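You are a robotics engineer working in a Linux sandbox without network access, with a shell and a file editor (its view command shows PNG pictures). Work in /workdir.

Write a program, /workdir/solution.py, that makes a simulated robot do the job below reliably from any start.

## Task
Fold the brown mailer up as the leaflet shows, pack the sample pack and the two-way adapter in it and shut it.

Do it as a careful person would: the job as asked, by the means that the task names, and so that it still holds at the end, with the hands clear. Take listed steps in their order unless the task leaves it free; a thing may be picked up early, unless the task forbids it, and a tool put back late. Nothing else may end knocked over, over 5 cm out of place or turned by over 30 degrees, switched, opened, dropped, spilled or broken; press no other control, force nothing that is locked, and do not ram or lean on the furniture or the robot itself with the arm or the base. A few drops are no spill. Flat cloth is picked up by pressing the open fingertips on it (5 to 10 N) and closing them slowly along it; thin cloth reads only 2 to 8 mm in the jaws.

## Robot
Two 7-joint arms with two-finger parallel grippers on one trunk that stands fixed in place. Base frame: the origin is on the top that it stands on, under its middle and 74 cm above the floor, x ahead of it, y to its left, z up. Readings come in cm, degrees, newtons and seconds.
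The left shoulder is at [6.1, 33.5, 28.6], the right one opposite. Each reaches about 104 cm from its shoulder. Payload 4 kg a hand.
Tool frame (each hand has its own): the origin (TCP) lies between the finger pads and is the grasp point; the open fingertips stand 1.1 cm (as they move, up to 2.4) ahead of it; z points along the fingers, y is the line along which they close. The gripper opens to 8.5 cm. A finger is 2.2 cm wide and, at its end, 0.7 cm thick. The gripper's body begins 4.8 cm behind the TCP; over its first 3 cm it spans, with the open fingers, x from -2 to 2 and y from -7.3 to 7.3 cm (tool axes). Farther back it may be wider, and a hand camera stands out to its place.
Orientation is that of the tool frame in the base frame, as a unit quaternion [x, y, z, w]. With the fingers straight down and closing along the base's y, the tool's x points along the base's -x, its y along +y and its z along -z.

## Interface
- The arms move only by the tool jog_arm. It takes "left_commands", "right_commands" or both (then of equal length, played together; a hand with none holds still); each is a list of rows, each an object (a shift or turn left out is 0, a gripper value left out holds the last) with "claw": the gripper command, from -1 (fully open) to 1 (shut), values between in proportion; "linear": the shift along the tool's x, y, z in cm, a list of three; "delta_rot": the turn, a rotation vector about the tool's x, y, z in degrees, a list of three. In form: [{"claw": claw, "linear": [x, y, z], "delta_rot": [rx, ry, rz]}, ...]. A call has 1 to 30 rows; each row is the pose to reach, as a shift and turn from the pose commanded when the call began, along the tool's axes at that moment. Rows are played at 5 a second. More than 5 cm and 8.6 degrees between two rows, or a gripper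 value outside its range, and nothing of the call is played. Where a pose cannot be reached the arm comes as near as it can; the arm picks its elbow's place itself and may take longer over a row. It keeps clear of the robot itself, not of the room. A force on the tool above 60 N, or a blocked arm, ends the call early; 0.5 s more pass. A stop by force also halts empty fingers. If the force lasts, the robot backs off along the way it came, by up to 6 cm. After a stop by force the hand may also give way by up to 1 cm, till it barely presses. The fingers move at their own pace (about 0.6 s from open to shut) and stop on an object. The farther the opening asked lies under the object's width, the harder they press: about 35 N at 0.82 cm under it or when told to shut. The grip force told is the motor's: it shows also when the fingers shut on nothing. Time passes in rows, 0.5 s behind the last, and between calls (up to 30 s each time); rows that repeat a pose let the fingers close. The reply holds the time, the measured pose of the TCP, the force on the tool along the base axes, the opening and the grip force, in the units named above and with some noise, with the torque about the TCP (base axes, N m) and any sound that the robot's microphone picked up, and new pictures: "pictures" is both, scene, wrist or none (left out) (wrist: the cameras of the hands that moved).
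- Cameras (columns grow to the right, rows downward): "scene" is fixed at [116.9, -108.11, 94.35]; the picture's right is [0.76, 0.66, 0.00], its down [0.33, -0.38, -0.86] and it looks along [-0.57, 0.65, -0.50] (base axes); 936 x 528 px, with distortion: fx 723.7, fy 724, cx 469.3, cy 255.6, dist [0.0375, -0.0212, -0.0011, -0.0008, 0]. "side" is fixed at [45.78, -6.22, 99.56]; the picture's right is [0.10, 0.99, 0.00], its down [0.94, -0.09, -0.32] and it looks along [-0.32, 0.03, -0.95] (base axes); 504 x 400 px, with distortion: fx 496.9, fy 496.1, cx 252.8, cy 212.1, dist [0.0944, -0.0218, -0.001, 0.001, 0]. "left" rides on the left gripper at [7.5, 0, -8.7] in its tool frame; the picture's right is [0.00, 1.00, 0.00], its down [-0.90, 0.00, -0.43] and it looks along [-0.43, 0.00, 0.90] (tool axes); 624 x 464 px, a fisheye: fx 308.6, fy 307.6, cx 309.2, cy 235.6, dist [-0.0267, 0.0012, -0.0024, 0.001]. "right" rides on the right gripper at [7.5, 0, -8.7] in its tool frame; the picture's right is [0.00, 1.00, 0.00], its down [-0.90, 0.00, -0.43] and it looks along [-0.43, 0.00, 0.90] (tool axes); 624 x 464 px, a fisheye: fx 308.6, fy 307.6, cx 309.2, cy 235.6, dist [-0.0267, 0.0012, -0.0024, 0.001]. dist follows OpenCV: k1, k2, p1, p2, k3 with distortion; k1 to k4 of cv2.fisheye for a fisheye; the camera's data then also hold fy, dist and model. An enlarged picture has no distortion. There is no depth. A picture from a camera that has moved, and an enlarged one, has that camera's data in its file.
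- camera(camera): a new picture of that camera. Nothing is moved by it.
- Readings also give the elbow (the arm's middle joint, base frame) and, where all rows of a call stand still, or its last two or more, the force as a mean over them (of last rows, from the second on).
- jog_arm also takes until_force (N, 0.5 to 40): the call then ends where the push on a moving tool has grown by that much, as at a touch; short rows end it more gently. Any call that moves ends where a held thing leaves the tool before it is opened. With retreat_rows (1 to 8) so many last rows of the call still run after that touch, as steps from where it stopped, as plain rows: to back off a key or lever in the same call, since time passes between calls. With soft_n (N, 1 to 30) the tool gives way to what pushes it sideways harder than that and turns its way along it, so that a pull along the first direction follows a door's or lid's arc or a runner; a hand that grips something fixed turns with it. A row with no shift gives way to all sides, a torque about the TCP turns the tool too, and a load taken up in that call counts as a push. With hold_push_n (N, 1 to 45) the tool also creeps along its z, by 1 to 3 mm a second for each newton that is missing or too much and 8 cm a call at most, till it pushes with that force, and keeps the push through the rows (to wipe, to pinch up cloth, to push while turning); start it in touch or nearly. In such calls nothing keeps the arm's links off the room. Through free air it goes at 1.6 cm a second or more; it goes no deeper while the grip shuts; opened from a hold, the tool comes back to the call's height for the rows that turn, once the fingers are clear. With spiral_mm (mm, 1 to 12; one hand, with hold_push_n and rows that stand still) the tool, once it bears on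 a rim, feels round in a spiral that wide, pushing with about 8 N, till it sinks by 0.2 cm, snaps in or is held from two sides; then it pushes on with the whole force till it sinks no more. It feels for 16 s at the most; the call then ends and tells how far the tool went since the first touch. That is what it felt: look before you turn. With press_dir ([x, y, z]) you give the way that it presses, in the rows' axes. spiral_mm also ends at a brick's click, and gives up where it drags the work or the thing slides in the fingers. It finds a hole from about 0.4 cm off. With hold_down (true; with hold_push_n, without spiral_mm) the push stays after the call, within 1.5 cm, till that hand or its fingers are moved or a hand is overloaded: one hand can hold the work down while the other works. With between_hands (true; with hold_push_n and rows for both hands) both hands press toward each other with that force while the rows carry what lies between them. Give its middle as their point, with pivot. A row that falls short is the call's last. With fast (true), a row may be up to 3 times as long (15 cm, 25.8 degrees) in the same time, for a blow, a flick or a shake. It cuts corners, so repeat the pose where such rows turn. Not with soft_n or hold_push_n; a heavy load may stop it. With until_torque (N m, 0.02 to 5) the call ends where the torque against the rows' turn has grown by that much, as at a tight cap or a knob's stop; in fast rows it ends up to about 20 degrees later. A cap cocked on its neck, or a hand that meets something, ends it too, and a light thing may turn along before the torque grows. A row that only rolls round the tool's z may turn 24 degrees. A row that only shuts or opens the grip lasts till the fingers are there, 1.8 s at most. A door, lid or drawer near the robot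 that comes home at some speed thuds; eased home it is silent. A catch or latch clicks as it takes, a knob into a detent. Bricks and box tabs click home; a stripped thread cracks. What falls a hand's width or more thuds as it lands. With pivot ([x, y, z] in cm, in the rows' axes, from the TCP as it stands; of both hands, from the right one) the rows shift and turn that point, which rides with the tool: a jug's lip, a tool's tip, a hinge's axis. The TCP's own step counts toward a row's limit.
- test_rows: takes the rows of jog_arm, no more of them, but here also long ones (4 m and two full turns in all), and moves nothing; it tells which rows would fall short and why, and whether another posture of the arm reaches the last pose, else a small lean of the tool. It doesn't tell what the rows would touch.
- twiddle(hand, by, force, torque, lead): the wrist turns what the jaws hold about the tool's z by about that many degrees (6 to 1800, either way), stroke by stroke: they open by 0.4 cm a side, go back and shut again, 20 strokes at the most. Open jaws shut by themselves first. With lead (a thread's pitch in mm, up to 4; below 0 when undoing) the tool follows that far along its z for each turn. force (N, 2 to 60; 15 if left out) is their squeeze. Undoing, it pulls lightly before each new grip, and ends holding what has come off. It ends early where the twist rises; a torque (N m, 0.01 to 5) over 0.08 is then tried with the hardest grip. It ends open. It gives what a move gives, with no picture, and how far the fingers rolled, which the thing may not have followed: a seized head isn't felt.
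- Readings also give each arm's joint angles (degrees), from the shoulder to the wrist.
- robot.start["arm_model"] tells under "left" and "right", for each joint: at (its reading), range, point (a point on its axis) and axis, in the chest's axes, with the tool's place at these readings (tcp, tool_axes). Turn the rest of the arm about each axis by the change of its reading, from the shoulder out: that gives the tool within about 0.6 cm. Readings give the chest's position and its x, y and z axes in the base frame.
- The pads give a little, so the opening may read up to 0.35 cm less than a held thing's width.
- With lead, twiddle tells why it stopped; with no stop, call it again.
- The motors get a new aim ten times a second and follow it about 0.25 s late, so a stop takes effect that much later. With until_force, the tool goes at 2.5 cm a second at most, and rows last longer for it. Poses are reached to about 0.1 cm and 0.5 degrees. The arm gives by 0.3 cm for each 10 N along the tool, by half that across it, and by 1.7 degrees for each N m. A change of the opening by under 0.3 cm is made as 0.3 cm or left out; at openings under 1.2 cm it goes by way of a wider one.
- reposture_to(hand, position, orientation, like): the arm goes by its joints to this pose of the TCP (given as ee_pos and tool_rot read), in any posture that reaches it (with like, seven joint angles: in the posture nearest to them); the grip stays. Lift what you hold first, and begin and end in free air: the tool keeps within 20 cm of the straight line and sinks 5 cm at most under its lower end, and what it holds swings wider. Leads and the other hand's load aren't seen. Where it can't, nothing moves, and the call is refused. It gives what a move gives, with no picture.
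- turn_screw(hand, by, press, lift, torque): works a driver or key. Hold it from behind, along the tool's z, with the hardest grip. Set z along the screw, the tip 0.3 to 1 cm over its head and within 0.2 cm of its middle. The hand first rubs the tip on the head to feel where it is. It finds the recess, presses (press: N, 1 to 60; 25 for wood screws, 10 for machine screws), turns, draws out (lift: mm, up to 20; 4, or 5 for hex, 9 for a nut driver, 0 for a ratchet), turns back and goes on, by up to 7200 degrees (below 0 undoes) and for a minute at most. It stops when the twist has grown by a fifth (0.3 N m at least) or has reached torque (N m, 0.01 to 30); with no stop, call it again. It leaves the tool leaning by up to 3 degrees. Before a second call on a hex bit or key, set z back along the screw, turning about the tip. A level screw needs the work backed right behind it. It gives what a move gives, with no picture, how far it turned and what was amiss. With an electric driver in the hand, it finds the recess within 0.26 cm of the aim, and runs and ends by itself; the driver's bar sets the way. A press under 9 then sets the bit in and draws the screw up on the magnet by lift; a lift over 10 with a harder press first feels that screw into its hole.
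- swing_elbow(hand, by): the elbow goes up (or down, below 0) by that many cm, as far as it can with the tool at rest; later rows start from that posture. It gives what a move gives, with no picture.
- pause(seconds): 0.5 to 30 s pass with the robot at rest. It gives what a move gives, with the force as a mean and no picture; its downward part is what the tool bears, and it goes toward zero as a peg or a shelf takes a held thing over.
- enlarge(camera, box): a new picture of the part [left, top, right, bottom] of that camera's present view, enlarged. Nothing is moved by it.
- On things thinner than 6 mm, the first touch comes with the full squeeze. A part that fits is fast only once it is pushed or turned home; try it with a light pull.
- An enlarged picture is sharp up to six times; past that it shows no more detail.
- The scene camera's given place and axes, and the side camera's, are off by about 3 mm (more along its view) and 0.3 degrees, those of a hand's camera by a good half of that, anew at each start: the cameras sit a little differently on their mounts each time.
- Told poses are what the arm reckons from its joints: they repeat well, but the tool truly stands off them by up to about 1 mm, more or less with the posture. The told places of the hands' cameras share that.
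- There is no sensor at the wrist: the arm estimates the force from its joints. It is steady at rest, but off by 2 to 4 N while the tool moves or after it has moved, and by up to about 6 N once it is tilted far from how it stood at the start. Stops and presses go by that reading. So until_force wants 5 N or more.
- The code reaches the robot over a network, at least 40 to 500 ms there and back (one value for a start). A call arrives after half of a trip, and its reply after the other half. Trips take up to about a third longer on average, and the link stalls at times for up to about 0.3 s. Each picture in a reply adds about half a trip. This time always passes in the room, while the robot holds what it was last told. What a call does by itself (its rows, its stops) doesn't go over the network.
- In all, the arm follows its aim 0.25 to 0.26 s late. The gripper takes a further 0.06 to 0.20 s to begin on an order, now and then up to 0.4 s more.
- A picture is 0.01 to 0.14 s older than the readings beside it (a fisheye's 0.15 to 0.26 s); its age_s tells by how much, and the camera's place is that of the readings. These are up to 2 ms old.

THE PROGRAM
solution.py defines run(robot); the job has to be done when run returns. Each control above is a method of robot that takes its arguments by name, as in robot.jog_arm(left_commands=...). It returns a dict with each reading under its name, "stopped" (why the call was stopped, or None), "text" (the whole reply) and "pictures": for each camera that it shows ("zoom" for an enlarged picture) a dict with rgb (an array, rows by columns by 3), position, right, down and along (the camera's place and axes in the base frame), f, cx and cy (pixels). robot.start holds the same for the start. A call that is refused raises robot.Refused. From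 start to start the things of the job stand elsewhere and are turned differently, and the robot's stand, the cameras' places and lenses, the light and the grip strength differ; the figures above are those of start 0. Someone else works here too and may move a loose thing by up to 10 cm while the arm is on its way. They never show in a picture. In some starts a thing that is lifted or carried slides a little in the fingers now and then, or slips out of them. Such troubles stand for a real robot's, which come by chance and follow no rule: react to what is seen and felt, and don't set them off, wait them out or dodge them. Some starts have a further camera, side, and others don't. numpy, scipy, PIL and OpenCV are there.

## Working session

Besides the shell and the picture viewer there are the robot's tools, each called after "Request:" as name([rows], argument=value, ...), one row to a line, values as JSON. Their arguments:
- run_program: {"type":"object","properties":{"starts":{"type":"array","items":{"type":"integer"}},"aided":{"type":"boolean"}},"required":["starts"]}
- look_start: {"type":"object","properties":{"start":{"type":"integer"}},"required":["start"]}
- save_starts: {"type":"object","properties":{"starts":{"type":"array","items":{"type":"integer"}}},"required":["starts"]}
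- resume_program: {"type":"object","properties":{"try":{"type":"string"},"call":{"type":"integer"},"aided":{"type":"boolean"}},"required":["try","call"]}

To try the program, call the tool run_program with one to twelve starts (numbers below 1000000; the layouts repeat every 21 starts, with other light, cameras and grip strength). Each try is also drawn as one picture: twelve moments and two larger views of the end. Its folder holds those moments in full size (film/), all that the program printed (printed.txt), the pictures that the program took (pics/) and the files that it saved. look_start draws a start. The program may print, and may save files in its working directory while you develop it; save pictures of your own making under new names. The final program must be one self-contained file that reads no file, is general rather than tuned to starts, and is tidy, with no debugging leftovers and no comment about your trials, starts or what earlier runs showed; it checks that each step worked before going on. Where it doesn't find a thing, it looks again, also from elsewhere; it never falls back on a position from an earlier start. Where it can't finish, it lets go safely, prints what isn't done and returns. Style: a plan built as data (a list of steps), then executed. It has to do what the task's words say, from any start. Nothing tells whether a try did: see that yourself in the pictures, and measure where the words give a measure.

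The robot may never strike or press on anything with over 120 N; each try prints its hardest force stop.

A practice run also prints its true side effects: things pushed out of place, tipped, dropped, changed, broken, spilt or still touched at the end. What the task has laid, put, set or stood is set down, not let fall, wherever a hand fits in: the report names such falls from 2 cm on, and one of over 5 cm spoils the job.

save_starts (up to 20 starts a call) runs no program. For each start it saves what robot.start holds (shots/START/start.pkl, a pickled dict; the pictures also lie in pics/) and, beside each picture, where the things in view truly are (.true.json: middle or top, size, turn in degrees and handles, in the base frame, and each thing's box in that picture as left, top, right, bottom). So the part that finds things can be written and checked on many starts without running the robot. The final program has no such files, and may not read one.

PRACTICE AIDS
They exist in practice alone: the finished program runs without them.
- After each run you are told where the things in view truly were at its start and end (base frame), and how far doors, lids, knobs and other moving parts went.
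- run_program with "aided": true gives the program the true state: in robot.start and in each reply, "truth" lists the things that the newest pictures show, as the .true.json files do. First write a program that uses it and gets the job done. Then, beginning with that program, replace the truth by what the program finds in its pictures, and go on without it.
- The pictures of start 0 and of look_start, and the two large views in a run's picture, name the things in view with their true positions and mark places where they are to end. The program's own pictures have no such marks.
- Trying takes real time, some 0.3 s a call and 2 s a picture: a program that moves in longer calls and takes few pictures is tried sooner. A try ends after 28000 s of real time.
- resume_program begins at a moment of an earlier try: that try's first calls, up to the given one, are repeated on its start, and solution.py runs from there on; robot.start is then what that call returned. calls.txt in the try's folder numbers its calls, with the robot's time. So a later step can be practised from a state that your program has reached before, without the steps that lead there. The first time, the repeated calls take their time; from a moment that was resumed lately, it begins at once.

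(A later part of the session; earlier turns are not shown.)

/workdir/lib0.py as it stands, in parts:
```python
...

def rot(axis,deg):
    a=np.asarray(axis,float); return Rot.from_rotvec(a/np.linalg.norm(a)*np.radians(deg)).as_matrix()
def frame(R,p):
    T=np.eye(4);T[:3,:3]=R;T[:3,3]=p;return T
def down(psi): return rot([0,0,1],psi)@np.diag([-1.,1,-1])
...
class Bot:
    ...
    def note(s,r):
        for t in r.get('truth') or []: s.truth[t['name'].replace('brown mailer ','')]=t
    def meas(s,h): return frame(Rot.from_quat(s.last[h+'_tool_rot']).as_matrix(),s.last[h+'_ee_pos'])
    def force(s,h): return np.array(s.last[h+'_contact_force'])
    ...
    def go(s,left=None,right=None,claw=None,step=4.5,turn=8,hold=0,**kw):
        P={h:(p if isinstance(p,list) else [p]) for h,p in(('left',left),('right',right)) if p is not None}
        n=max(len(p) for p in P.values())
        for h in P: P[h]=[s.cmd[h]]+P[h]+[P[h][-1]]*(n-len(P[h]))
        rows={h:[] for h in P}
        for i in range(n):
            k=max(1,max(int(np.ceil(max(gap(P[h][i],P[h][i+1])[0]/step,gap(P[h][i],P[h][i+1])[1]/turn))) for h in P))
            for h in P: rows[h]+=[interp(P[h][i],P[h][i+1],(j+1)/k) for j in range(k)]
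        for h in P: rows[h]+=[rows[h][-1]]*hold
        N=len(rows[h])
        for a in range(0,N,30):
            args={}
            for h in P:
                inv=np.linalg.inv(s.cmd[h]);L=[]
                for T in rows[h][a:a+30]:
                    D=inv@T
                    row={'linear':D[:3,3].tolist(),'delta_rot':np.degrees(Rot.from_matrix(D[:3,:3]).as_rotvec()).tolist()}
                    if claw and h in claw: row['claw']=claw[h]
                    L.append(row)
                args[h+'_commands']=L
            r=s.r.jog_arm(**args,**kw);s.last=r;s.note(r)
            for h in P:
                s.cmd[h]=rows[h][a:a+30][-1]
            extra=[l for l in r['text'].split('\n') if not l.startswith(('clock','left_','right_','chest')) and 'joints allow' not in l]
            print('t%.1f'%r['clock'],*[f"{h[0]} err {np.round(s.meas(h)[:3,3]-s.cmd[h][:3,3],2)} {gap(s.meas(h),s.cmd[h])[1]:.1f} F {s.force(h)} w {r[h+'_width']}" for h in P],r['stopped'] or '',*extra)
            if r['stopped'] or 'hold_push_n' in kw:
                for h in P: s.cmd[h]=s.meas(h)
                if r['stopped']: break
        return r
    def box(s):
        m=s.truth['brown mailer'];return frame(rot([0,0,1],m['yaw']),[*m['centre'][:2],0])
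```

Request:
run_program(starts=[13], aided=true)

```text
start 13: the program ran to its end; ended at 15 s after 12 calls; force stops 0; side effects: none; picture: runs/003_start13/film.png
truly, at the start (base frame, cm): brown mailer middle [23.5, -3.8, 0.2], turned 87.0 degrees; sample pack middle [0.7, -21.6, 1.0], turned -39.0 degrees; brown mailer inside top [23.1, -3.8, 0.3], turned 87.0 degrees; two-way adapter middle [13.0, 21.1, 1.0], turned 81.0 degrees; brown mailer right front ear middle [32.9, 7.3, 0.2], turned to -0.0 degrees (shut 90.0, open 0.0); brown mailer left front ear middle [31.8, -15.9, 0.2], turned to -0.0 degrees (shut 90.0, open 0.0); brown mailer right inner wall middle [24.4, 15.6, 0.2], turned to 0.0 degrees (shut 90.0, open 0.0); brown mailer right wall top middle [24.3, 12.1, 0.2], turned to 0.0 degrees (shut 90.0, open 0.0); brown mailer right outer wall middle [24.1, 8.7, 0.2], turned to -0.0 degrees (shut 90.0, open 0.0); brown mailer front wall middle [32.5, -4.3, 0.2], turned to 0.0 degrees (shut 90.0, open 0.0); brown mailer left inner wall middle [22.5, -23.2, 0.2], turned to 0.0 degrees (shut 90.0, open 0.0); brown mailer left wall top middle [22.7, -19.8, 0.2], turned to 0.0 degrees (shut 90.0, open 0.0); brown mailer left outer wall middle [22.8, -16.3, 0.2], turned to -0.0 degrees (shut 90.0, open 0.0); brown mailer right back ear middle [15.1, 8.2, 0.2], turned to 0.0 degrees (shut 90.0, open 0.0); brown mailer back wall middle [14.4, -3.4, 0.2], turned to -0.0 degrees (shut 90.0, open 0.0); brown mailer left back ear middle [14.0, -15.0, 0.2], turned to 0.0 degrees (shut 90.0, open 0.0)
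truly, at the end (base frame, cm): brown mailer middle [23.5, -3.8, 0.2], turned 87.0 degrees; sample pack middle [0.7, -21.6, 1.0], turned -39.0 degrees; brown mailer inside top [23.1, -3.8, 0.3], turned 87.0 degrees; two-way adapter middle [13.0, 21.1, 1.0], turned 81.0 degrees; brown mailer front wall middle [32.5, -4.3, 0.2], turned to 0.0 degrees (shut 90.0, open 0.0); brown mailer right front ear middle [32.9, 7.3, 0.2], turned to 0.0 degrees (shut 90.0, open 0.0); brown mailer right outer wall middle [24.1, 8.7, 0.2], turned to 0.0 degrees (shut 90.0, open 0.0); brown mailer back wall middle [14.4, -3.4, 0.2], turned to -0.0 degrees (shut 90.0, open 0.0); brown mailer right wall top middle [24.3, 12.1, 0.2], turned to -0.0 degrees (shut 90.0, open 0.0); brown mailer left front ear middle [31.8, -15.9, 0.2], turned to 0.0 degrees (shut 90.0, open 0.0); brown mailer right back ear middle [15.1, 8.2, 0.2], turned to 0.0 degrees (shut 90.0, open 0.0); brown mailer left outer wall middle [22.8, -16.3, 0.2], turned to 0.0 degrees (shut 90.0, open 0.0); brown mailer right inner wall middle [24.4, 15.6, 0.2], turned to -0.0 degrees (shut 90.0, open 0.0); brown mailer left wall top middle [22.7, -19.8, 0.2], turned to -0.0 degrees (shut 90.0, open 0.0); brown mailer left back ear middle [14.0, -15.0, 0.2], turned to 0.0 degrees (shut 90.0, open 0.0); brown mailer lid middle [5.5, -2.9, 0.2], turned to -0.0 degrees (shut 90.0, open 0.0)
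truly, parts that move: brown mailer right front ear turns from 90 (shut) to 0 (open) degrees: -0 at the start, -0 to -0 on the way, 0 at the end; brown mailer left front ear turns from 90 (shut) to 0 (open) degrees: -0 at the start, -0 to -0 on the way, 0 at the end; brown mailer right inner wall turns from 90 (shut) to 0 (open) degrees: 0 at the start, 0 to 0 on the way, -0 at the end; brown mailer right wall top turns from 90 (shut) to 0 (open) degrees: 0 at the start, 0 to 0 on the way, -0 at the end; brown mailer right outer wall turns from 90 (shut) to 0 (open) degrees: -0 at the start, -0 to -0 on the way, 0 at the end; brown mailer front wall turns from 90 (shut) to 0 (open) degrees: 0 at the start, 0 to 0 on the way, 0 at the end; brown mailer left inner wall turns from 90 (shut) to 0 (open) degrees: 0 at the start, 0 to 0 on the way, 0 at the end; brown mailer left wall top turns from 90 (shut) to 0 (open) degrees: 0 at the start, 0 to 0 on the way, -0 at the end
, 85.3]
left_elbow: [26.3, 15.01, 60.71]
right_ee_pos: [35.04, -24.96, 24.95]
right_tool_rot: [0.0, 1.0, 0.0, 0.0]
right_contact_force: [-1.0, -0.3, -0.8]
right_wrist_torque: [0.03, -0.02, -0.26]
right_width: 0.0
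right_grasp_force: 16.6
right_joint angles: [-39.3, 8.9, -60.8, 113.2, 8.7, 62.7, 154.8]
right_elbow: [10.0, -37.42, 70.2]
left joints allow a turn about the tool's z of: [120.0, -350.0]
chest position: [-0.0, -0.01, 28.59]
chest axes: [[1.0, 0.0, 0.0], [0.0, 1.0, 0.0], [0.0, 0.0, 1.0]]
stopped in row 4 (left hand): the force on the tool changed by as much as was asked; the commanded pose now lies on the row's line, as far along as the tool got
t11.0 l err [0.   0.   0.01] 0.0 F [-0.6  0.8  1.3] w 0.0 
clock: 11.0
left_ee_pos: [23.64, -0.79, 2.69]
left_tool_rot: [0.027, 1.0, -0.001, 0.0]
left_contact_force: [-0.6, 0.8, 1.3]
left_mean force: [-0.79, 0.94, 1.32]
left_wrist_torque: [-0.17, 0.03, 0.11]
left_width: 0.0
left_grasp_force: 12.4
left_joint angles: [42.9, 40.6, -27.4, 118.3, 37.2, 29.7, 85.3]
left_elbow: [26.3, 15.01, 60.71]
right_ee_pos: [35.04, -24.96, 24.95]
right_tool_rot: [0.0, 1.0, 0.0, 0.0]
right_contact_force: [-0.9, -0.3, -0.7]
right_mean force: [-0.92, -0.14, -0.81]
right_wrist_torque: [0.03, 0.01, -0.26]
right_width: 0.0
right_grasp_force: 16.4
right_joint angles: [-39.3, 8.9, -60.8, 113.2, 8.7, 62.7, 154.8]
right_elbow: [10.0, -37.42, 70.2]
left joints allow a turn about the tool's z of: [120.0, -350.0]
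chest position: [-0.0, -0.01, 28.59]
chest axes: [[1.0, 0.0, 0.0], [0.0, 1.0, 0.0], [0.0, 0.0, 1.0]]
t13.2 l err [0.02 0.   0.03] 0.1 F [-1.6  1.2  0.5] w 0.0 
  look side {} [([23.5, -3.8, 0.2], 87.0, 0)]
t14.5 l err [-0.04  0.   -0.01] 0.3 F [-0.6  0.4 -1.6] w 0.0 
clock: 14.5
left_ee_pos: [27.61, -1.01, 9.99]
left_tool_rot: [0.027, 1.0, -0.002, 0.001]
left_contact_force: [-0.6, 0.4, -1.6]
left_wrist_torque: [-0.01, 0.0, 0.0]
left_width: 0.0
left_grasp_force: 17.8
left_joint angles: [31.6, 34.8, -37.1, 111.0, 29.9, 43.8, 97.2]
left_elbow: [26.5, 21.09, 63.3]
right_ee_pos: [35.04, -24.96, 24.95]
right_tool_rot: [0.0, 1.0, 0.0, 0.0]
right_contact_force: [-1.1, -0.1, -0.8]
right_wrist_torque: [0.0, -0.03, -0.25]
right_width: 0.0
right_grasp_force: 16.4
right_joint angles: [-39.3, 8.9, -60.8, 113.2, 8.7, 62.7, 154.8]
right_elbow: [10.0, -37.42, 70.2]
left joints allow a turn about the tool's z of: [110.0, -360.0]
chest position: [-0.0, -0.01, 28.59]
chest axes: [[1.0, 0.0, 0.0], [0.0, 1.0, 0.0], [0.0, 0.0, 1.0]]
19.460424661636353
```

```bash
cd /workdir; cat runs/003*/printed.txt | cut -c1-220 | grep -v '^chest\|^right_\|elbow\|torque'; ls runs/003*/pics | grep png
```

```text
t1.2 l err [-0.01  0.02  0.05] 0.4 F [-0.3 -0.8 -0.5] w 0.0 r err [-0.02  0.08 -0.1 ] 0.4 F [-1.1 -0.3 -0.8] w 0.0 
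  look side {} [([23.5, -3.8, 0.2], 87.0, 0)]
t3.4 l err [-0.04  0.02 -0.04] 0.1 F [-0.9  1.   0.1] w 0.0 
t5.1 l err [-0.02 -0.01  0.03] 0.1 F [-0.4  1.2  0.6] w 0.0 
t6.6 l err [-0.05  0.05  0.  ] 0.2 F [ 0.2  0.3 -0.1] w 0.0 
t8.1 l err [-0.09  0.02  0.01] 0.1 F [-0.9  1.4  0.2] w 0.0 
t9.6 l err [-0.02  0.01  1.18] 0.1 F [-0.8  0.9  1.6] w 0.0 stopped in row 4 (left hand): the force on the tool changed by as much as was asked; the commanded pose now lies on the row's line, as far along as the tool got
clock: 9.6
left_ee_pos: [23.64, -0.79, 2.68]
left_tool_rot: [0.027, 1.0, -0.001, 0.0]
left_contact_force: [-0.8, 0.9, 1.6]
left_width: 0.0
left_grasp_force: 12.2
left_joint angles: [42.8, 40.6, -27.5, 118.2, 37.2, 29.7, 85.3]
left joints allow a turn about the tool's z of: [120.0, -350.0]
stopped in row 4 (left hand): the force on the tool changed by as much as was asked; the commanded pose now lies on the row's line, as far along as the tool got
t11.0 l err [0.   0.   0.01] 0.0 F [-0.6  0.8  1.3] w 0.0 
clock: 11.0
left_ee_pos: [23.64, -0.79, 2.69]
left_tool_rot: [0.027, 1.0, -0.001, 0.0]
left_contact_force: [-0.6, 0.8, 1.3]
left_mean force: [-0.79, 0.94, 1.32]
left_width: 0.0
left_grasp_force: 12.4
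left_joint angles: [42.9, 40.6, -27.4, 118.3, 37.2, 29.7, 85.3]
left joints allow a turn about the tool's z of: [120.0, -350.0]
t13.2 l err [0.02 0.   0.03] 0.1 F [-1.6  1.2  0.5] w 0.0 
  look side {} [([23.5, -3.8, 0.2], 87.0, 0)]
t14.5 l err [-0.04  0.   -0.01] 0.3 F [-0.6  0.4 -1.6] w 0.0 
clock: 14.5
left_ee_pos: [27.61, -1.01, 9.99]
left_tool_rot: [0.027, 1.0, -0.002, 0.001]
left_contact_force: [-0.6, 0.4, -1.6]
left_width: 0.0
left_grasp_force: 17.8
left_joint angles: [31.6, 34.8, -37.1, 111.0, 29.9, 43.8, 97.2]
left joints allow a turn about the tool's z of: [110.0, -360.0]
19.460424661636353
000_left.png
000_right.png
000_scene.png
000_side.png
002_side.png
003_left.png
004_left.png
006_left.png
011_left.png
011_scene.png
012_side.png
014_zoom.png
```

```bash
cd /workdir; cat > cam.py <<'E'
import numpy as np, json, cv2
from PIL import Image
def load(f):
    c=json.load(open(f.replace('.png','.json')));c['rgb']=np.array(Image.open(f).convert('RGB'));return c
def project(c,P):
    D=np.asarray(P,float)-np.asarray(c['position'])
    x,y,z=D@np.asarray(c['right']),D@np.asarray(c['down']),D@np.asarray(c['along'])
    k=c.get('dist')
    if c.get('model')=='fisheye':
        r=np.hypot(x,y)+1e-9;t=np.arctan2(r,z);t2=t*t
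        s=t*(1+t2*(k[0]+t2*(k[1]+t2*(k[2]+t2*k[3]))))/r;a,b=x*s,y*s
    else:
        a,b=x/z,y/z
        if k is not None:
            r2=a*a+b*b;s=1+r2*(k[0]+r2*(k[1]+r2*k[4]))
            a,b=a*s+2*k[2]*a*b+k[3]*(r2+2*a*a),b*s+k[2]*(r2+2*b*b)+2*k[3]*a*b
    return np.stack([c['f']*a+c['cx'],c.get('fy',c['f'])*b+c['cy']],-1)
def rect(c,cx,cy,yaw,x0,x1,y0,y1,s,z=.3):
    X,Y=np.meshgrid(np.arange(x0,x1,1/s),np.arange(y1,y0,-1/s));a=np.radians(yaw)
    P=np.stack([cx+X*np.cos(a)-Y*np.sin(a),cy+X*np.sin(a)+Y*np.cos(a),X*0+z],-1)
    u=project(c,P).astype(np.float32)
    return cv2.remap(c['rgb'],u[...,0],u[...,1],cv2.INTER_CUBIC)
def grid(im,x0,x1,y0,y1,s):
    im=im.copy()
    for x in range(int(np.ceil(x0)),int(x1)+1):
        for y in range(int(np.ceil(y0)),int(y1)+1):
            cv2.circle(im,(int((x-x0)*s),int((y1-y)*s)),2 if x%5==0 and y%5==0 else 1,(255,0,0) if x%5==0 or y%5==0 else (0,255,255),-1)
    return im
E
python3 -c "
from cam import *
c=load('runs/003_start13/pics/003_left.png')
a=grid(rect(c,23.5,-3.8,87,0,24,-13,14,36),0,24,-13,14,36)
c=load('runs/002_start12/pics/006_zoom.png')
b=grid(rect(c,9.7,15.8,-98,-15,15,4,31,36),-15,15,4,31,36)
Image.fromarray(np.hstack([a,b])).save('pics/a.png')
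"
```

```text
(no output)
```

View /workdir/pics/a.png

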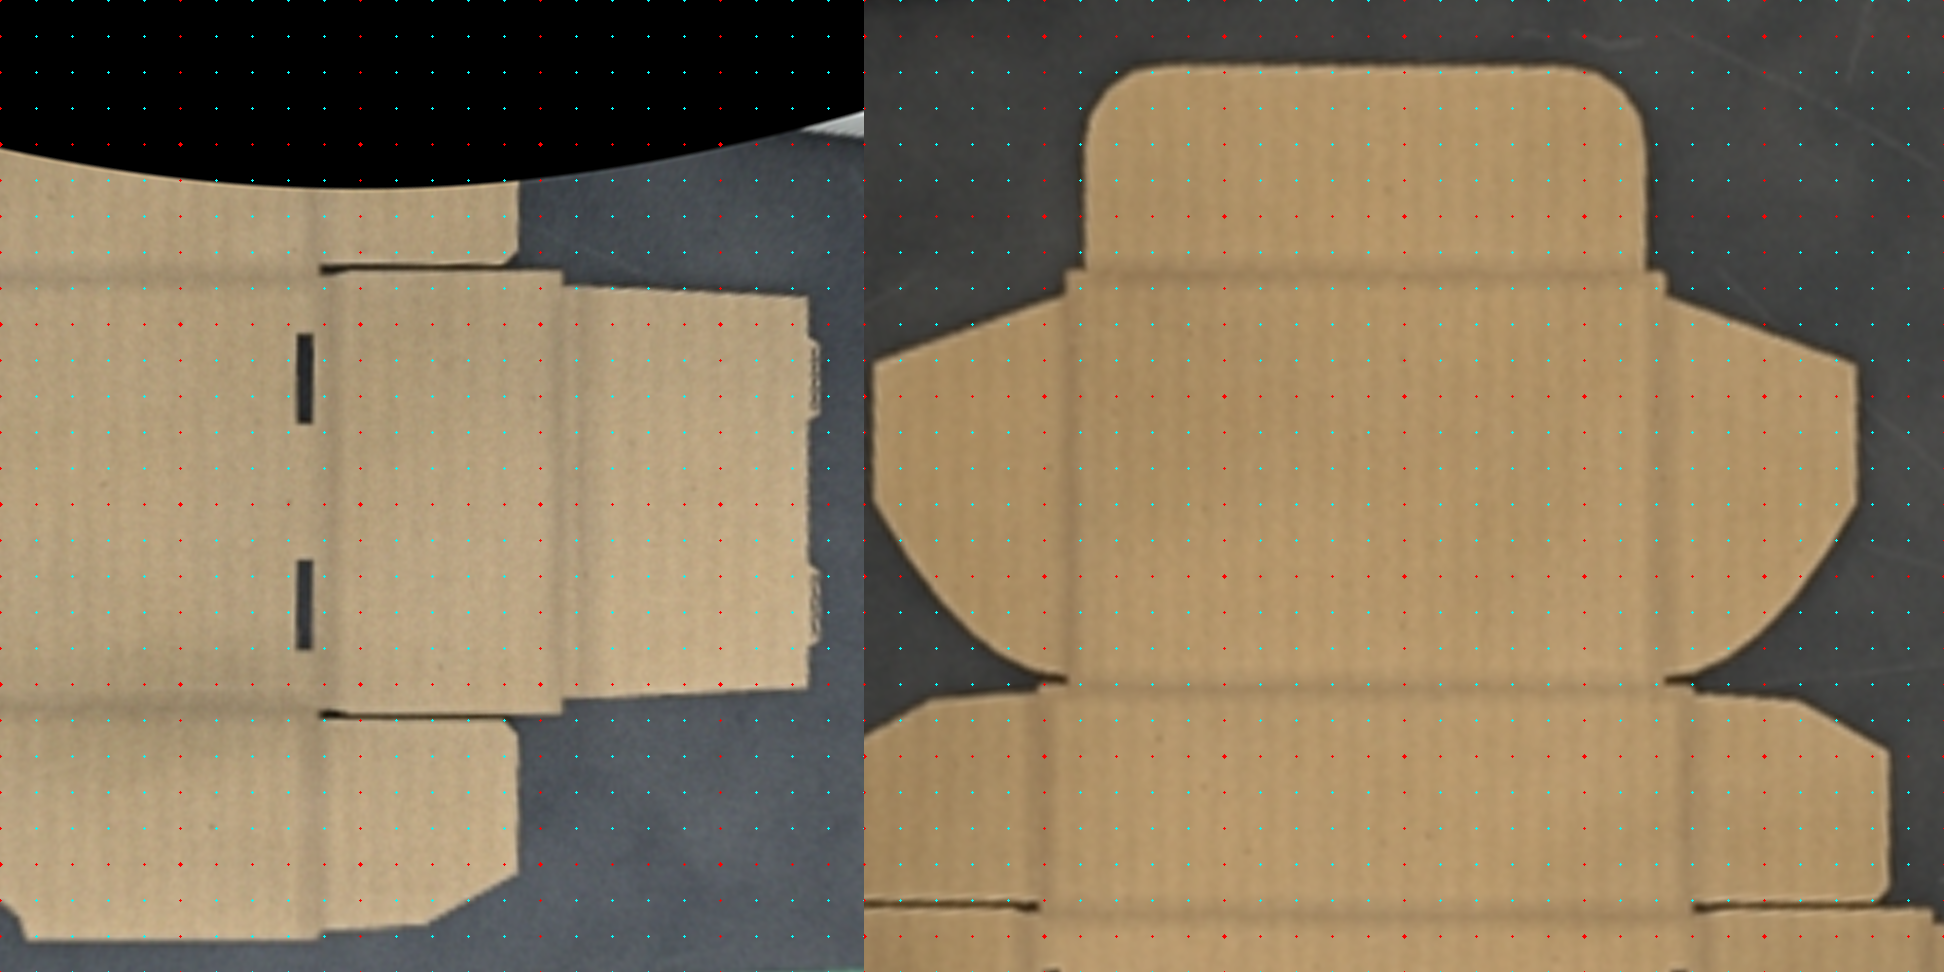

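```bash
cd /workdir; python3 - <<'E'
s=open('lib0.py').read()
s=s.replace("def rot(axis","LOG=open('log.txt','w')\ndef print(*a):\n    LOG.write(' '.join(map(str,a))+'\\n');LOG.flush()\ndef rot(axis",1)
s=s.replace("r['stopped'] or '',*extra)","*[e[:110] for e in extra])")
s+='''    def zoom(s,cam,p,w=100):
        c=s.r.start['pictures'][cam];D=np.asarray(p)-c['position'];z=D@c['along']
        u=c['f']*(D@c['right'])/z+c['cx'];v=c['f']*(D@c['down'])/z+c['cy'];w=w*c['f']/z/2
        H,W=c['rgb'].shape[:2];h=w*H/W;u=np.clip(u,w,W-w);v=np.clip(v,h,H-h)
        r=s.r.enlarge(camera=cam,box=[int(u-w),int(v-h),int(u+w),int(v+h)]);s.note(r)
        print('  zoom',cam,{t['name'][13:]:t['now'] for t in r.get('truth') or [] if 'now' in t and abs(t['now'])>.5},[(t['centre'],t['yaw'],t['tilt']) for t in r.get('truth') or [] if t['name']=='brown mailer'])
'''
open('lib0.py','w').write(s)
E
cat > e2.py <<'E'
def run(robot):
    b=Bot(robot);M=b.box()
    yaw=b.truth['brown mailer']['yaw']
    def P(x,y,z,psi=0): return frame(down(yaw-90+psi),(M@[x,y,z+2.4,1])[:3])
    def Z(): b.zoom('scene',M[:3,3]+[0,0,3],50)
    b.go(left=frame(down(0),[40,25,25]),right=frame(down(90),[40,-25,25]),claw={'left':1,'right':1})
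    b.go(right=frame(down(179),[40,-25,25]))
    b.go(left=[P(7,3,10),P(7,3,.6)],right=[P(-5,-14,10,180),P(-5,-14,1,180)])
    b.go(left=b.cmd['left'],hold=5,hold_push_n=20,hold_down=True)
    b.go(right=P(-5,-14,.08,180),hold=2)
    b.go(right=P(-5,-12.2,.08,180),until_force=6,step=.3)
    q=np.linalg.inv(M)@b.meas('right');print(q[:3,3]);Z()
    L=-5.9-(q[1,3]+1.1)-.1
    def A(a,L): a=np.radians(a);return P(-5,-5.9-L*np.cos(a)-1.1,.08+L*np.sin(a),180)
    b.go(right=A(0,L),hold=2)
    b.go(right=[A(a,L) for a in range(3,31,3)],hold=2);Z()
    b.go(right=[A(a,L) for a in range(33,55,3)],hold=2);Z()
    b.go(right=P(-5,-15,4,180),hold=2);Z()
    b.go(right=P(-5,-15,1,180))
    b.go(right=[P(-5,-11,3,180),P(-5,-7.15,4,180)],step=1,hold=2);Z()
    b.go(right=P(-5,-13,4,180),hold=2);Z()
    b.go(right=[P(-5,-7.15,4,180),P(-5,-4.7,4,180)],step=1,hold=2);Z()
    b.go(right=P(-5,-13,4,180),hold=2);Z()
    robot.pause(seconds=10);Z()
    b.go(right=[P(-5,-7.15,4,180),P(-5,-3,3,180)],step=1,hold=2);Z()
    b.go(right=P(-5,-13,4,180),hold=2);Z()
    b.go(right=P(-12,-13,14,180))
    T=b.cmd['left'].copy();T[0,3]+=4
    b.go(left=T,step=.5,hold_push_n=10);Z()
    b.go(left=P(7,0,10));Z()
E
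cat lib0.py e2.py > solution.py
```

```text
(no output)
```

Request:
run_program(starts=[13], aided=true)

```text
start 13: the program ran to its end; ended at 48 s after 34 calls; force stops 0; side effects: none; picture: runs/004_start13/film.png
truly, at the start (base frame, cm): brown mailer middle [23.5, -3.8, 0.2], turned 87.0 degrees; sample pack middle [0.7, -21.6, 1.0], turned -39.0 degrees; brown mailer inside top [23.1, -3.8, 0.3], turned 87.0 degrees; two-way adapter middle [13.0, 21.1, 1.0], turned 81.0 degrees; brown mailer right front ear middle [32.9, 7.3, 0.2], turned to -0.0 degrees (shut 90.0, open 0.0); brown mailer left front ear middle [31.8, -15.9, 0.2], turned to -0.0 degrees (shut 90.0, open 0.0); brown mailer right inner wall middle [24.4, 15.6, 0.2], turned to 0.0 degrees (shut 90.0, open 0.0); brown mailer right wall top middle [24.3, 12.1, 0.2], turned to 0.0 degrees (shut 90.0, open 0.0); brown mailer right outer wall middle [24.1, 8.7, 0.2], turned to -0.0 degrees (shut 90.0, open 0.0); brown mailer front wall middle [32.5, -4.3, 0.2], turned to 0.0 degrees (shut 90.0, open 0.0); brown mailer left inner wall middle [22.5, -23.2, 0.2], turned to 0.0 degrees (shut 90.0, open 0.0); brown mailer left wall top middle [22.7, -19.8, 0.2], turned to 0.0 degrees (shut 90.0, open 0.0); brown mailer left outer wall middle [22.8, -16.3, 0.2], turned to -0.0 degrees (shut 90.0, open 0.0); brown mailer right back ear middle [15.1, 8.2, 0.2], turned to 0.0 degrees (shut 90.0, open 0.0); brown mailer back wall middle [14.4, -3.4, 0.2], turned to -0.0 degrees (shut 90.0, open 0.0); brown mailer left back ear middle [14.0, -15.0, 0.2], turned to 0.0 degrees (shut 90.0, open 0.0)
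truly, at the end (base frame, cm): brown mailer middle [23.5, -3.8, 0.2], turned 87.0 degrees; sample pack middle [0.7, -21.6, 1.0], turned -39.0 degrees; brown mailer inside top [23.1, -3.8, 0.3], turned 87.0 degrees; two-way adapter middle [13.0, 21.1, 1.0], turned 81.0 degrees; brown mailer right outer wall middle [24.1, 8.7, 0.2], turned to -0.0 degrees (shut 90.0, open 0.0); brown mailer right wall top middle [24.3, 12.1, 0.2], turned to 0.0 degrees (shut 90.0, open 0.0); brown mailer right back ear middle [15.1, 8.2, 0.2], turned to 0.0 degrees (shut 90.0, open 0.0); brown mailer right front ear middle [32.9, 7.3, 0.2], turned to -0.0 degrees (shut 90.0, open 0.0); brown mailer front wall middle [32.5, -4.3, 0.2], turned to 0.0 degrees (shut 90.0, open 0.0); brown mailer back wall middle [14.4, -3.4, 0.2], turned to -0.0 degrees (shut 90.0, open 0.0); brown mailer right inner wall middle [24.4, 15.6, 0.2], turned to 0.0 degrees (shut 90.0, open 0.0); brown mailer right lid wing middle [6.0, 7.6, 0.2], turned to 0.0 degrees (shut 90.0, open 0.0); brown mailer lid middle [5.5, -2.9, 0.2], turned to -0.0 degrees (shut 90.0, open 0.0); brown mailer left outer wall middle [22.8, -16.3, 0.2], turned to -0.0 degrees (shut 90.0, open 0.0); brown mailer left back ear middle [14.0, -15.0, 0.2], turned to 0.0 degrees (shut 90.0, open 0.0); brown mailer left front ear middle [31.8, -15.9, 0.2], turned to -0.0 degrees (shut 90.0, open 0.0)
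truly, parts that move: brown mailer right front ear turns from 90 (shut) to 0 (open) degrees: -0 at the start, -0 to -0 on the way, -0 at the end; brown mailer left front ear turns from 90 (shut) to 0 (open) degrees: -0 at the start, -0 to -0 on the way, -0 at the end; brown mailer right inner wall turns from 90 (shut) to 0 (open) degrees: 0 at the start, 0 to 0 on the way, 0 at the end; brown mailer right wall top turns from 90 (shut) to 0 (open) degrees: 0 at the start, 0 to 0 on the way, 0 at the end; brown mailer right outer wall turns from 90 (shut) to 0 (open) degrees: -0 at the start, -0 to -0 on the way, -0 at the end; brown mailer front wall turns from 90 (shut) to 0 (open) degrees: 0 at the start, 0 to 0 on the way, 0 at the end; brown mailer left inner wall turns from 90 (shut) to 0 (open) degrees: 0 at the start, 0 to 0 on the way, 0 at the end; brown mailer left wall top turns from 90 (shut) to 0 (open) degrees: 0 at the start, 0 to 0 on the way, 0 at the end
```

```bash
cd /workdir; cat runs/004*/log.txt | cut -c1-220 ; ls runs/004*/pics | grep png
```

```text
t3.0 l err [0.01 0.02 0.  ] 0.2 F [-0.1  0.1 -0.1] w 0.0 r err [ 0.25  0.   -0.09] 3.4 F [ 0.4 -1.  -0.4] w 0.0 right hand out of reach, approached as far as the arm can: row 12 (row 12: joint 6, 7 at its end (1 is at th
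t3.8 r err [ 0.16  0.05 -0.07] 92.4 F [ 0.6 -0.7 -0.3] w 0.0 right hand out of reach, approached as far as the arm can: row 1 (row 1: joint 6, 7 at its end (1 is at the sh
t4.6 l err [16.74 18.9  20.44] 2.5 F [0.  1.7 0.7] w 0.0 r err [  3.41 -15.15  20.91] 90.4 F [-0.4 -0.6 -1. ] w 0.0 right hand out of reach, approached as far as the arm can: row 1 (row 1: joint 6, 7 at its end (1 is at 
t6.5 l err [16.71 18.99 17.66] 2.5 F [0.4 0.4 0.8] w 0.0
t7.7 r err [  3.39 -15.19  20.91] 90.4 F [-1.3 -1.1  0. ] w 0.0
t9.5 r err [  5.32 -13.55  20.95] 90.4 F [-1.5 -1.7 -0.4] w 0.0
[-18.25144259 -18.22017682  23.43      ]
  zoom scene {} [([23.5, -3.8, 0.2], 87.0, 0)]
t10.7 r err [ -0.84 -16.13  20.91] 90.5 F [ 1.1 -2.7 -0.9] w 0.0 right hand out of reach, approached as far as the arm can: row 2 (row 2: joint 6, 7 at its end (1 is at the sh
t12.1 r err [  0.47 -15.92  16.98] 90.9 F [-0.2 -2.2 -0.9] w 0.0 right hand out of reach, approached as far as the arm can: row 4 (row 4: joint 6, 7 at its end (1 is at the sh
  zoom scene {} [([23.5, -3.8, 0.2], 87.0, 0)]
t14.9 r err [  3.68 -13.02  17.02] 90.9 F [-1.7 -1.5  0. ] w 0.0
  zoom scene {} [([23.5, -3.8, 0.2], 87.0, 0)]
t16.4 r err [  2.18 -14.42  16.98] 90.9 F [-1.  -0.1 -0.3] w 0.0
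  zoom scene {} [([23.5, -3.8, 0.2], 87.0, 0)]
t17.4 r err [  2.22 -14.33  17.02] 91.0 F [-0.8 -1.7 -1.1] w 0.0
t20.2 r err [10.62 -6.92 17.02] 90.9 F [ 0.9 -1.9  0.5] w 0.0
  zoom scene {} [([23.5, -3.8, 0.2], 87.0, 0)]
t21.8 r err [  4.31 -12.49  17.  ] 90.9 F [ 0.4 -0.5 -0.3] w 0.0
  zoom scene {} [([23.5, -3.8, 0.2], 87.0, 0)]
t24.8 r err [13.15 -4.65 17.01] 90.9 F [-1.6 -0.1  0.2] w 0.0
  zoom scene {} [([23.5, -3.8, 0.2], 87.0, 0)]
t26.3 r err [  4.3  -12.51  17.01] 90.9 F [ 0.1 -1.4 -0.5] w 0.0
  zoom scene {} [([23.5, -3.8, 0.2], 87.0, 0)]
  zoom scene {} [([23.5, -3.8, 0.2], 87.0, 0)]
t40.5 r err [14.98 -2.99 17.01] 90.9 F [-0.7 -0.1  0.7] w 0.0
  zoom scene {} [([23.5, -3.8, 0.2], 87.0, 0)]
t42.3 r err [  4.33 -12.52  17.01] 90.9 F [ 0.3 -0.2  0.6] w 0.0
  zoom scene {} [([23.5, -3.8, 0.2], 87.0, 0)]
t43.6 r err [-2.47 -5.03 16.97] 91.0 F [ 0.8 -0.8  0.2] w 0.0
t45.8 l err [ 0.05 -0.02 -4.47] 0.0 F [-0.7  1.2  0. ] w 0.0
  zoom scene {} [([23.5, -3.8, 0.2], 87.0, 0)]
t47.8 l err [-0.08 -0.04 -0.01] 0.4 F [ 0.8  1.5 -0.6] w 0.0
  zoom scene {} [([23.5, -3.8, 0.2], 87.0, 0)]
000_left.png
000_right.png
000_scene.png
000_side.png
008_zoom.png
012_zoom.png
014_zoom.png
016_zoom.png
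020_zoom.png
022_zoom.png
025_zoom.png
027_zoom.png
030_zoom.png
032_zoom.png
035_zoom.png
038_zoom.png
041_zoom.png
```

```bash
cd /workdir; python3 - <<'E'
s=open('lib0.py').read()
s=s.replace("            if r['stopped'] or 'hold_push_n' in kw:","            if 'out of reach' in r['text'] and not kw.get('ok'): print(r['text']);raise RuntimeError('reach')\n            if r['stopped'] or 'hold_push_n' in kw:")
open('lib0.py','w').write(s)
s=open('e2.py').read()
s=s.replace("down(90)","down(-90)").replace("down(179)","down(-179)")
open('e2.py','w').write(s)
E
cat lib0.py e2.py > solution.py
```

```text
(no output)
```

Request:
run_program(starts=[13], aided=true)

```text
start 13: the program ran to its end; ended at 53 s after 34 calls; force stops 0; side effects: none; picture: runs/005_start13/film.png
truly, at the start (base frame, cm): brown mailer middle [23.5, -3.8, 0.2], turned 87.0 degrees; sample pack middle [0.7, -21.6, 1.0], turned -39.0 degrees; brown mailer inside top [23.1, -3.8, 0.3], turned 87.0 degrees; two-way adapter middle [13.0, 21.1, 1.0], turned 81.0 degrees; brown mailer right front ear middle [32.9, 7.3, 0.2], turned to -0.0 degrees (shut 90.0, open 0.0); brown mailer left front ear middle [31.8, -15.9, 0.2], turned to -0.0 degrees (shut 90.0, open 0.0); brown mailer right inner wall middle [24.4, 15.6, 0.2], turned to 0.0 degrees (shut 90.0, open 0.0); brown mailer right wall top middle [24.3, 12.1, 0.2], turned to 0.0 degrees (shut 90.0, open 0.0); brown mailer right outer wall middle [24.1, 8.7, 0.2], turned to -0.0 degrees (shut 90.0, open 0.0); brown mailer front wall middle [32.5, -4.3, 0.2], turned to 0.0 degrees (shut 90.0, open 0.0); brown mailer left inner wall middle [22.5, -23.2, 0.2], turned to 0.0 degrees (shut 90.0, open 0.0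); brown mailer left wall top middle [22.7, -19.8, 0.2], turned to 0.0 degrees (shut 90.0, open 0.0); brown mailer left outer wall middle [22.8, -16.3, 0.2], turned to -0.0 degrees (shut 90.0, open 0.0); brown mailer right back ear middle [15.1, 8.2, 0.2], turned to 0.0 degrees (shut 90.0, open 0.0); brown mailer back wall middle [14.4, -3.4, 0.2], turned to -0.0 degrees (shut 90.0, open 0.0); brown mailer left back ear middle [14.0, -15.0, 0.2], turned to 0.0 degrees (shut 90.0, open 0.0)
truly, at the end (base frame, cm): brown mailer middle [23.4, -3.9, 0.2], turned 87.0 degrees; sample pack middle [0.7, -21.6, 1.0], turned -39.0 degrees; brown mailer inside top [23.0, -3.9, 0.3], turned 87.0 degrees; two-way adapter middle [13.0, 21.1, 1.0], turned 81.0 degrees; brown mailer right outer wall middle [24.1, 8.6, 0.2], turned to 0.0 degrees (shut 90.0, open 0.0); brown mailer right wall top middle [24.3, 12.1, 0.2], turned to -0.0 degrees (shut 90.0, open 0.0); brown mailer right front ear middle [33.0, 7.2, 0.2], turned to 0.0 degrees (shut 90.0, open 0.0); brown mailer right back ear middle [15.2, 8.2, 0.2], turned to 0.0 degrees (shut 90.0, open 0.0); brown mailer front wall middle [32.4, -4.4, 0.2], turned to 1.3 degrees (shut 90.0, open 0.0); brown mailer back wall middle [14.4, -3.4, 0.2], turned to 0.0 degrees (shut 90.0, open 0.0); brown mailer left front ear middle [31.6, -16.0, 0.2], turned to -0.0 degrees (shut 90.0, open 0.0); brown mailer right inner wall middle [24.5, 15.5, 0.2], turned to -0.0 degrees (shut 90.0, open 0.0); brown mailer left outer wall middle [22.7, -16.4, 0.2], turned to 0.0 degrees (shut 90.0, open 0.0); brown mailer left wall top middle [22.5, -19.8, 0.2], turned to -0.0 degrees (shut 90.0, open 0.0); brown mailer right lid wing middle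 [6.0, 7.7, 0.2], turned to 0.0 degrees (shut 90.0, open 0.0); brown mailer left inner wall middle [22.3, -23.3, 0.2], turned to -0.0 degrees (shut 90.0, open 0.0)
truly, parts that move: brown mailer right front ear turns from 90 (shut) to 0 (open) degrees: -0 at the start, -0 to -0 on the way, 0 at the end; brown mailer left front ear turns from 90 (shut) to 0 (open) degrees: -0 at the start, -0 to -0 on the way, -0 at the end; brown mailer right inner wall turns from 90 (shut) to 0 (open) degrees: 0 at the start, 0 to 0 on the way, -0 at the end; brown mailer right wall top turns from 90 (shut) to 0 (open) degrees: 0 at the start, 0 to 0 on the way, -0 at the end; brown mailer right outer wall turns from 90 (shut) to 0 (open) degrees: -0 at the start, -0 to -0 on the way, 0 at the end; brown mailer front wall turns from 90 (shut) to 0 (open) degrees: 0 at the start, 0 to 1.3 on the way, 1.3 at the end; brown mailer left inner wall turns from 90 (shut) to 0 (open) degrees: 0 at the start, 0 to 0 on the way, -0 at the end; brown mailer left wall top turns from 90 (shut) to 0 (open) degrees: 0 at the start, 0 to 0 on the way, -0 at the end
```

```bash
cd /workdir; cat runs/005*/log.txt | cut -c1-220 
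```

```text
t3.0 l err [-0.03 -0.03 -0.01] 0.2 F [0.1 0.1 0.1] w 0.0 r err [-0.03  0.06  0.04] 0.4 F [ 0.3 -0.9 -0.5] w 0.0
t6.0 r err [0.   0.02 0.  ] 0.2 F [ 0.5 -0.3 -0.2] w 0.0
t9.0 l err [-0.08 -0.02  0.01] 0.4 F [-0.5  0.7  0.1] w 0.0 r err [-0.06  0.01 -0.02] 0.3 F [-1.  -0.8 -1. ] w 0.0
t10.8 l err [-0.03  0.   -0.37] 0.2 F [-2.5  3.9 20.6] w 0.0
t12.0 r err [-0.02  0.01  0.02] 0.3 F [-1.  -1.  -0.6] w 0.0
t13.7 r err [ 1.03 -0.06  0.03] 0.3 F [-1.2 -0.9 -0.3] w 0.0 stopped in row 6 (right hand): the force on the tool changed by as much as was asked; the commanded pose now l
[ -5.00445142 -13.23004407   2.51      ]
  zoom scene {} [([23.4, -3.9, 0.2], 87.0, 0)]
t15.1 r err [0.05 0.02 0.  ] 0.5 F [ 0.2 -1.4  0. ] w 0.0
t18.1 r err [ 0.07  0.03 -0.01] 0.3 F [-0.8 -2.  -1.8] w 0.0
  zoom scene {'front wall': 1.3} [([23.4, -3.9, 0.2], 87.0, 0)]
t20.9 r err [ 0.02  0.02 -0.06] 0.3 F [ 0.2 -1.7  0.5] w 0.0
  zoom scene {'front wall': 1.3} [([23.4, -3.9, 0.2], 87.0, 0)]
t22.4 r err [ 0.01 -0.05 -0.07] 0.5 F [-1.5 -0.3  1.2] w 0.0
  zoom scene {'front wall': 1.3} [([23.4, -3.9, 0.2], 87.0, 0)]
t23.4 r err [-0.04  0.08 -0.02] 0.4 F [-1.1 -0.5  0.4] w 0.0
t26.2 r err [-0.01 -0.   -0.05] 0.3 F [ 0.3 -0.9  1.1] w 0.0
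  zoom scene {'front wall': 1.3} [([23.4, -3.9, 0.2], 87.0, 0)]
t27.8 r err [ 0.01 -0.02 -0.05] 0.3 F [-0.1 -0.7 -0.3] w 0.0
  zoom scene {'front wall': 1.3} [([23.4, -3.9, 0.2], 87.0, 0)]
t30.9 r err [ 0.03  0.08 -0.05] 0.3 F [-0.1 -0.7  1. ] w 0.0
  zoom scene {'front wall': 1.3} [([23.4, -3.9, 0.2], 87.0, 0)]
t32.5 r err [0.05 0.01 0.  ] 0.5 F [-1.2 -0.8  0.2] w 0.0
  zoom scene {'front wall': 1.3} [([23.4, -3.9, 0.2], 87.0, 0)]
  zoom scene {'front wall': 1.3} [([23.4, -3.9, 0.2], 87.0, 0)]
t46.6 r err [0.03 0.07 0.02] 0.3 F [ 0.4 -2.3  0.4] w 0.0
  zoom scene {'front wall': 1.3} [([23.4, -3.9, 0.2], 87.0, 0)]
t48.4 r err [0.03 0.01 0.01] 0.5 F [-0.6 -1.8 -0.5] w 0.0
  zoom scene {'front wall': 1.3} [([23.4, -3.9, 0.2], 87.0, 0)]
t49.7 r err [-0.03 -0.07 -0.04] 0.4 F [-1.9 -1.5  0.2] w 0.0
t51.9 l err [-0.22 -0.07  0.03] 0.5 F [-7.6  0.2 10.5] w 0.0
  zoom scene {'front wall': 1.3} [([23.4, -3.9, 0.2], 87.0, 0)]
t53.3 l err [ 0.21  0.05 -0.32] 0.3 F [ 0.   0.3 -1.3] w 0.0
  zoom scene {'front wall': 1.3} [([23.4, -3.9, 0.2], 87.0, 0)]
```

```bash
cd /workdir; cat > mont.py <<'E'
import sys,glob
from PIL import Image,ImageDraw
def mont(fs,cols,w,out='pics/a.png'):
    ims=[Image.open(f).convert('RGB') for f in fs]
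    h=max(int(i.height*w/i.width) for i in ims)
    M=Image.new('RGB',(w*cols,h*((len(ims)+cols-1)//cols)))
    for j,(f,im) in enumerate(zip(fs,ims)):
        im=im.resize((w,int(im.height*w/im.width)),Image.LANCZOS);ImageDraw.Draw(im).text((4,4),f.split('/')[-1],fill=(255,255,0))
        M.paste(im,((j%cols)*w,(j//cols)*h))
    M.save(out)
if __name__=='__main__':
    run=sorted(glob.glob('runs/%03d*'%int(sys.argv[1])))[0]
    fs=sorted(glob.glob(run+'/'+sys.argv[2]))
    sel=eval('fs['+sys.argv[3]+']') if ':' in sys.argv[3] else [fs[int(i)] for i in sys.argv[3].split(',')]
    mont(sel,int(sys.argv[4]),int(sys.argv[5]))
E
python3 mont.py 5 'pics/*zoom.png' 0,1,11,12 2 800
```

```text
(no output)
```

View /workdir/pics/a.png

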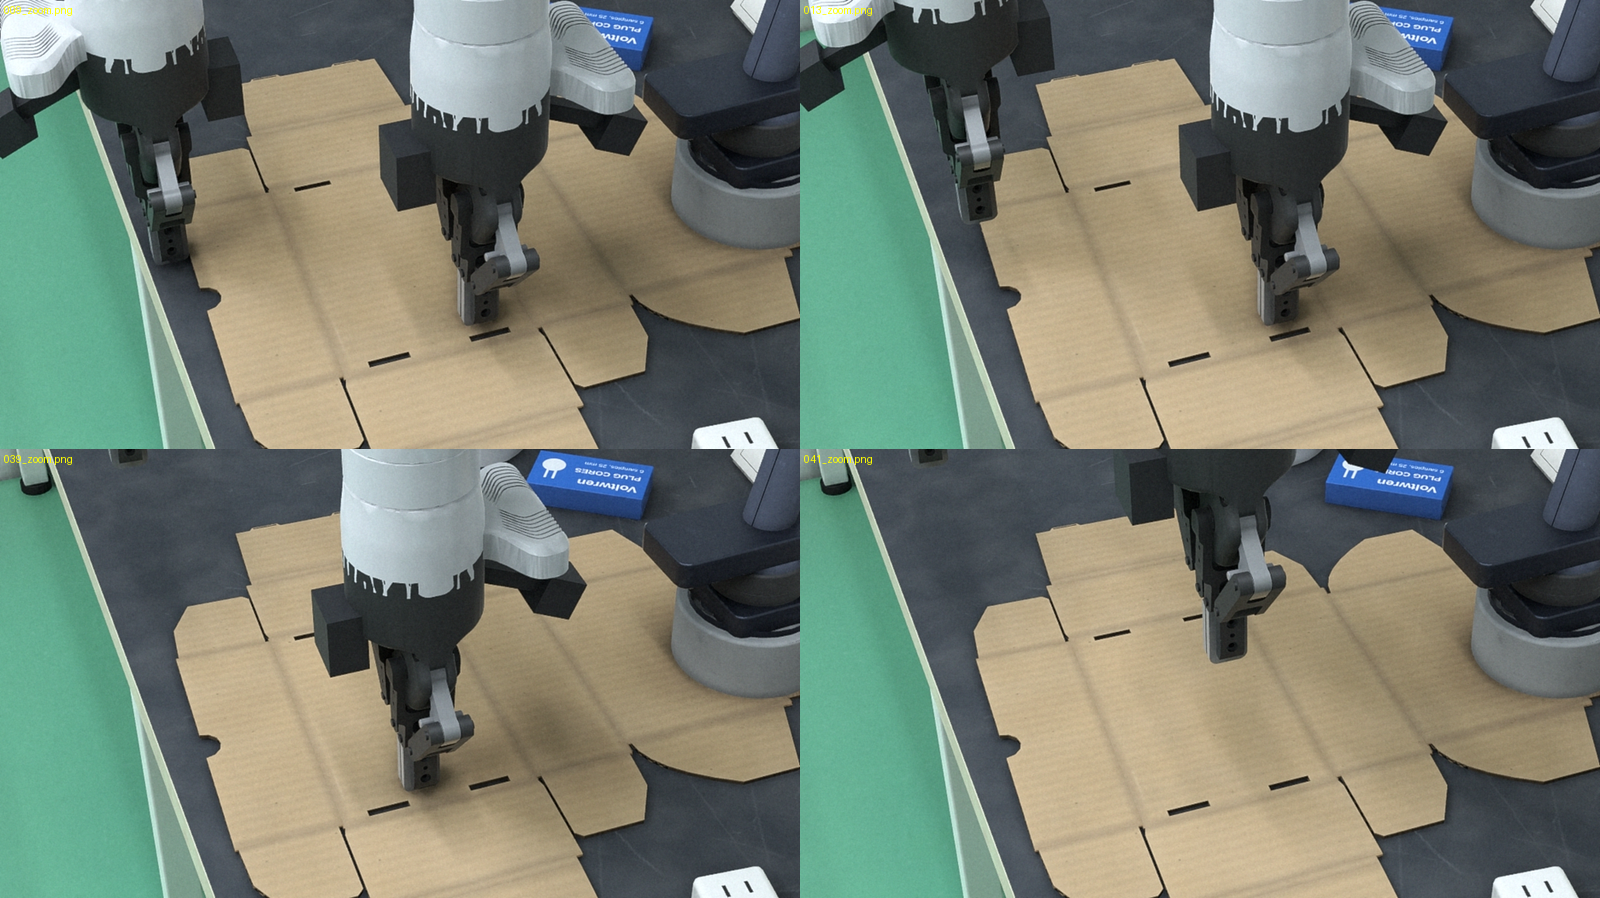

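```bash
cd /workdir; python3 - <<'E'
s=open('lib0.py').read()
s=s.replace("""w {r[h+'_width']}" for h in P]""","""w {r[h+'_width']}" if h in P else f"({h[0]} F {s.force(h)})" for h in ('left','right')]""")
open('lib0.py','w').write(s)
E
cat > e2.py <<'E'
def run(robot):
    b=Bot(robot);M=b.box()
    yaw=b.truth['brown mailer']['yaw']
    def P(x,y,z,psi=0): return frame(down(yaw-90+psi),(M@[x,y,z+2.4,1])[:3])
    def Z(): b.zoom('scene',M[:3,3]+[0,0,3],50)
    b.go(left=frame(down(0),[40,25,25]),right=frame(down(-90),[40,-25,25]),claw={'left':1,'right':1})
    b.go(right=frame(down(-179),[40,-25,25]))
    b.go(left=[P(5,0,10),P(5,0,.6)],right=[P(-4,-14,10,180),P(-4,-14,1,180)])
    b.go(left=b.cmd['left'],hold=5,hold_push_n=30,hold_down=True)
    b.go(right=P(-4,-14,.05,180),hold=2)
    def A(a,L): a=np.radians(a);return P(-4,-5.9-L*np.cos(a)-1.1,.05+L*np.sin(a),180)
    for L in (6.5,6.3,6.2,6.1,6.0,5.9):
        print(L);b.go(right=A(0,L),hold=1)
    Z()
    for a in (4,8,12,20,30,40):
        b.go(right=[A(a-2,L),A(a,L)],hold=1);Z()
    b.go(right=[A(a,L) for a in range(43,55,3)],hold=2);Z()
    b.go(right=P(-4,-15,4,180),hold=2);Z()
    b.go(right=P(-4,-15,1,180))
    b.go(right=[P(-4,-11,3,180),P(-4,-7.15,4,180)],step=1,hold=2);Z()
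    b.go(right=P(-4,-13,4,180),hold=2);Z()
    b.go(right=[P(-4,-7.15,4,180),P(-4,-4.7,4,180)],step=1,hold=2);Z()
    b.go(right=P(-4,-13,4,180),hold=2);Z()
    robot.pause(seconds=10);Z()
    b.go(right=[P(-4,-7.15,4,180),P(-4,-3,3,180)],step=1,hold=2);Z()
    b.go(right=P(-4,-13,4,180),hold=2);Z()
    b.go(right=P(-12,-13,14,180))
    b.go(left=[P(5,0,10),P(18,8,10),P(18,8,.05)])
    for y in (6,5,4,3): b.go(left=P(18,y,.05),step=.5,hold=1);Z()
    b.go(left=P(18,4,10));Z()
E
cat lib0.py e2.py > solution.py
```

```text
(no output)
```

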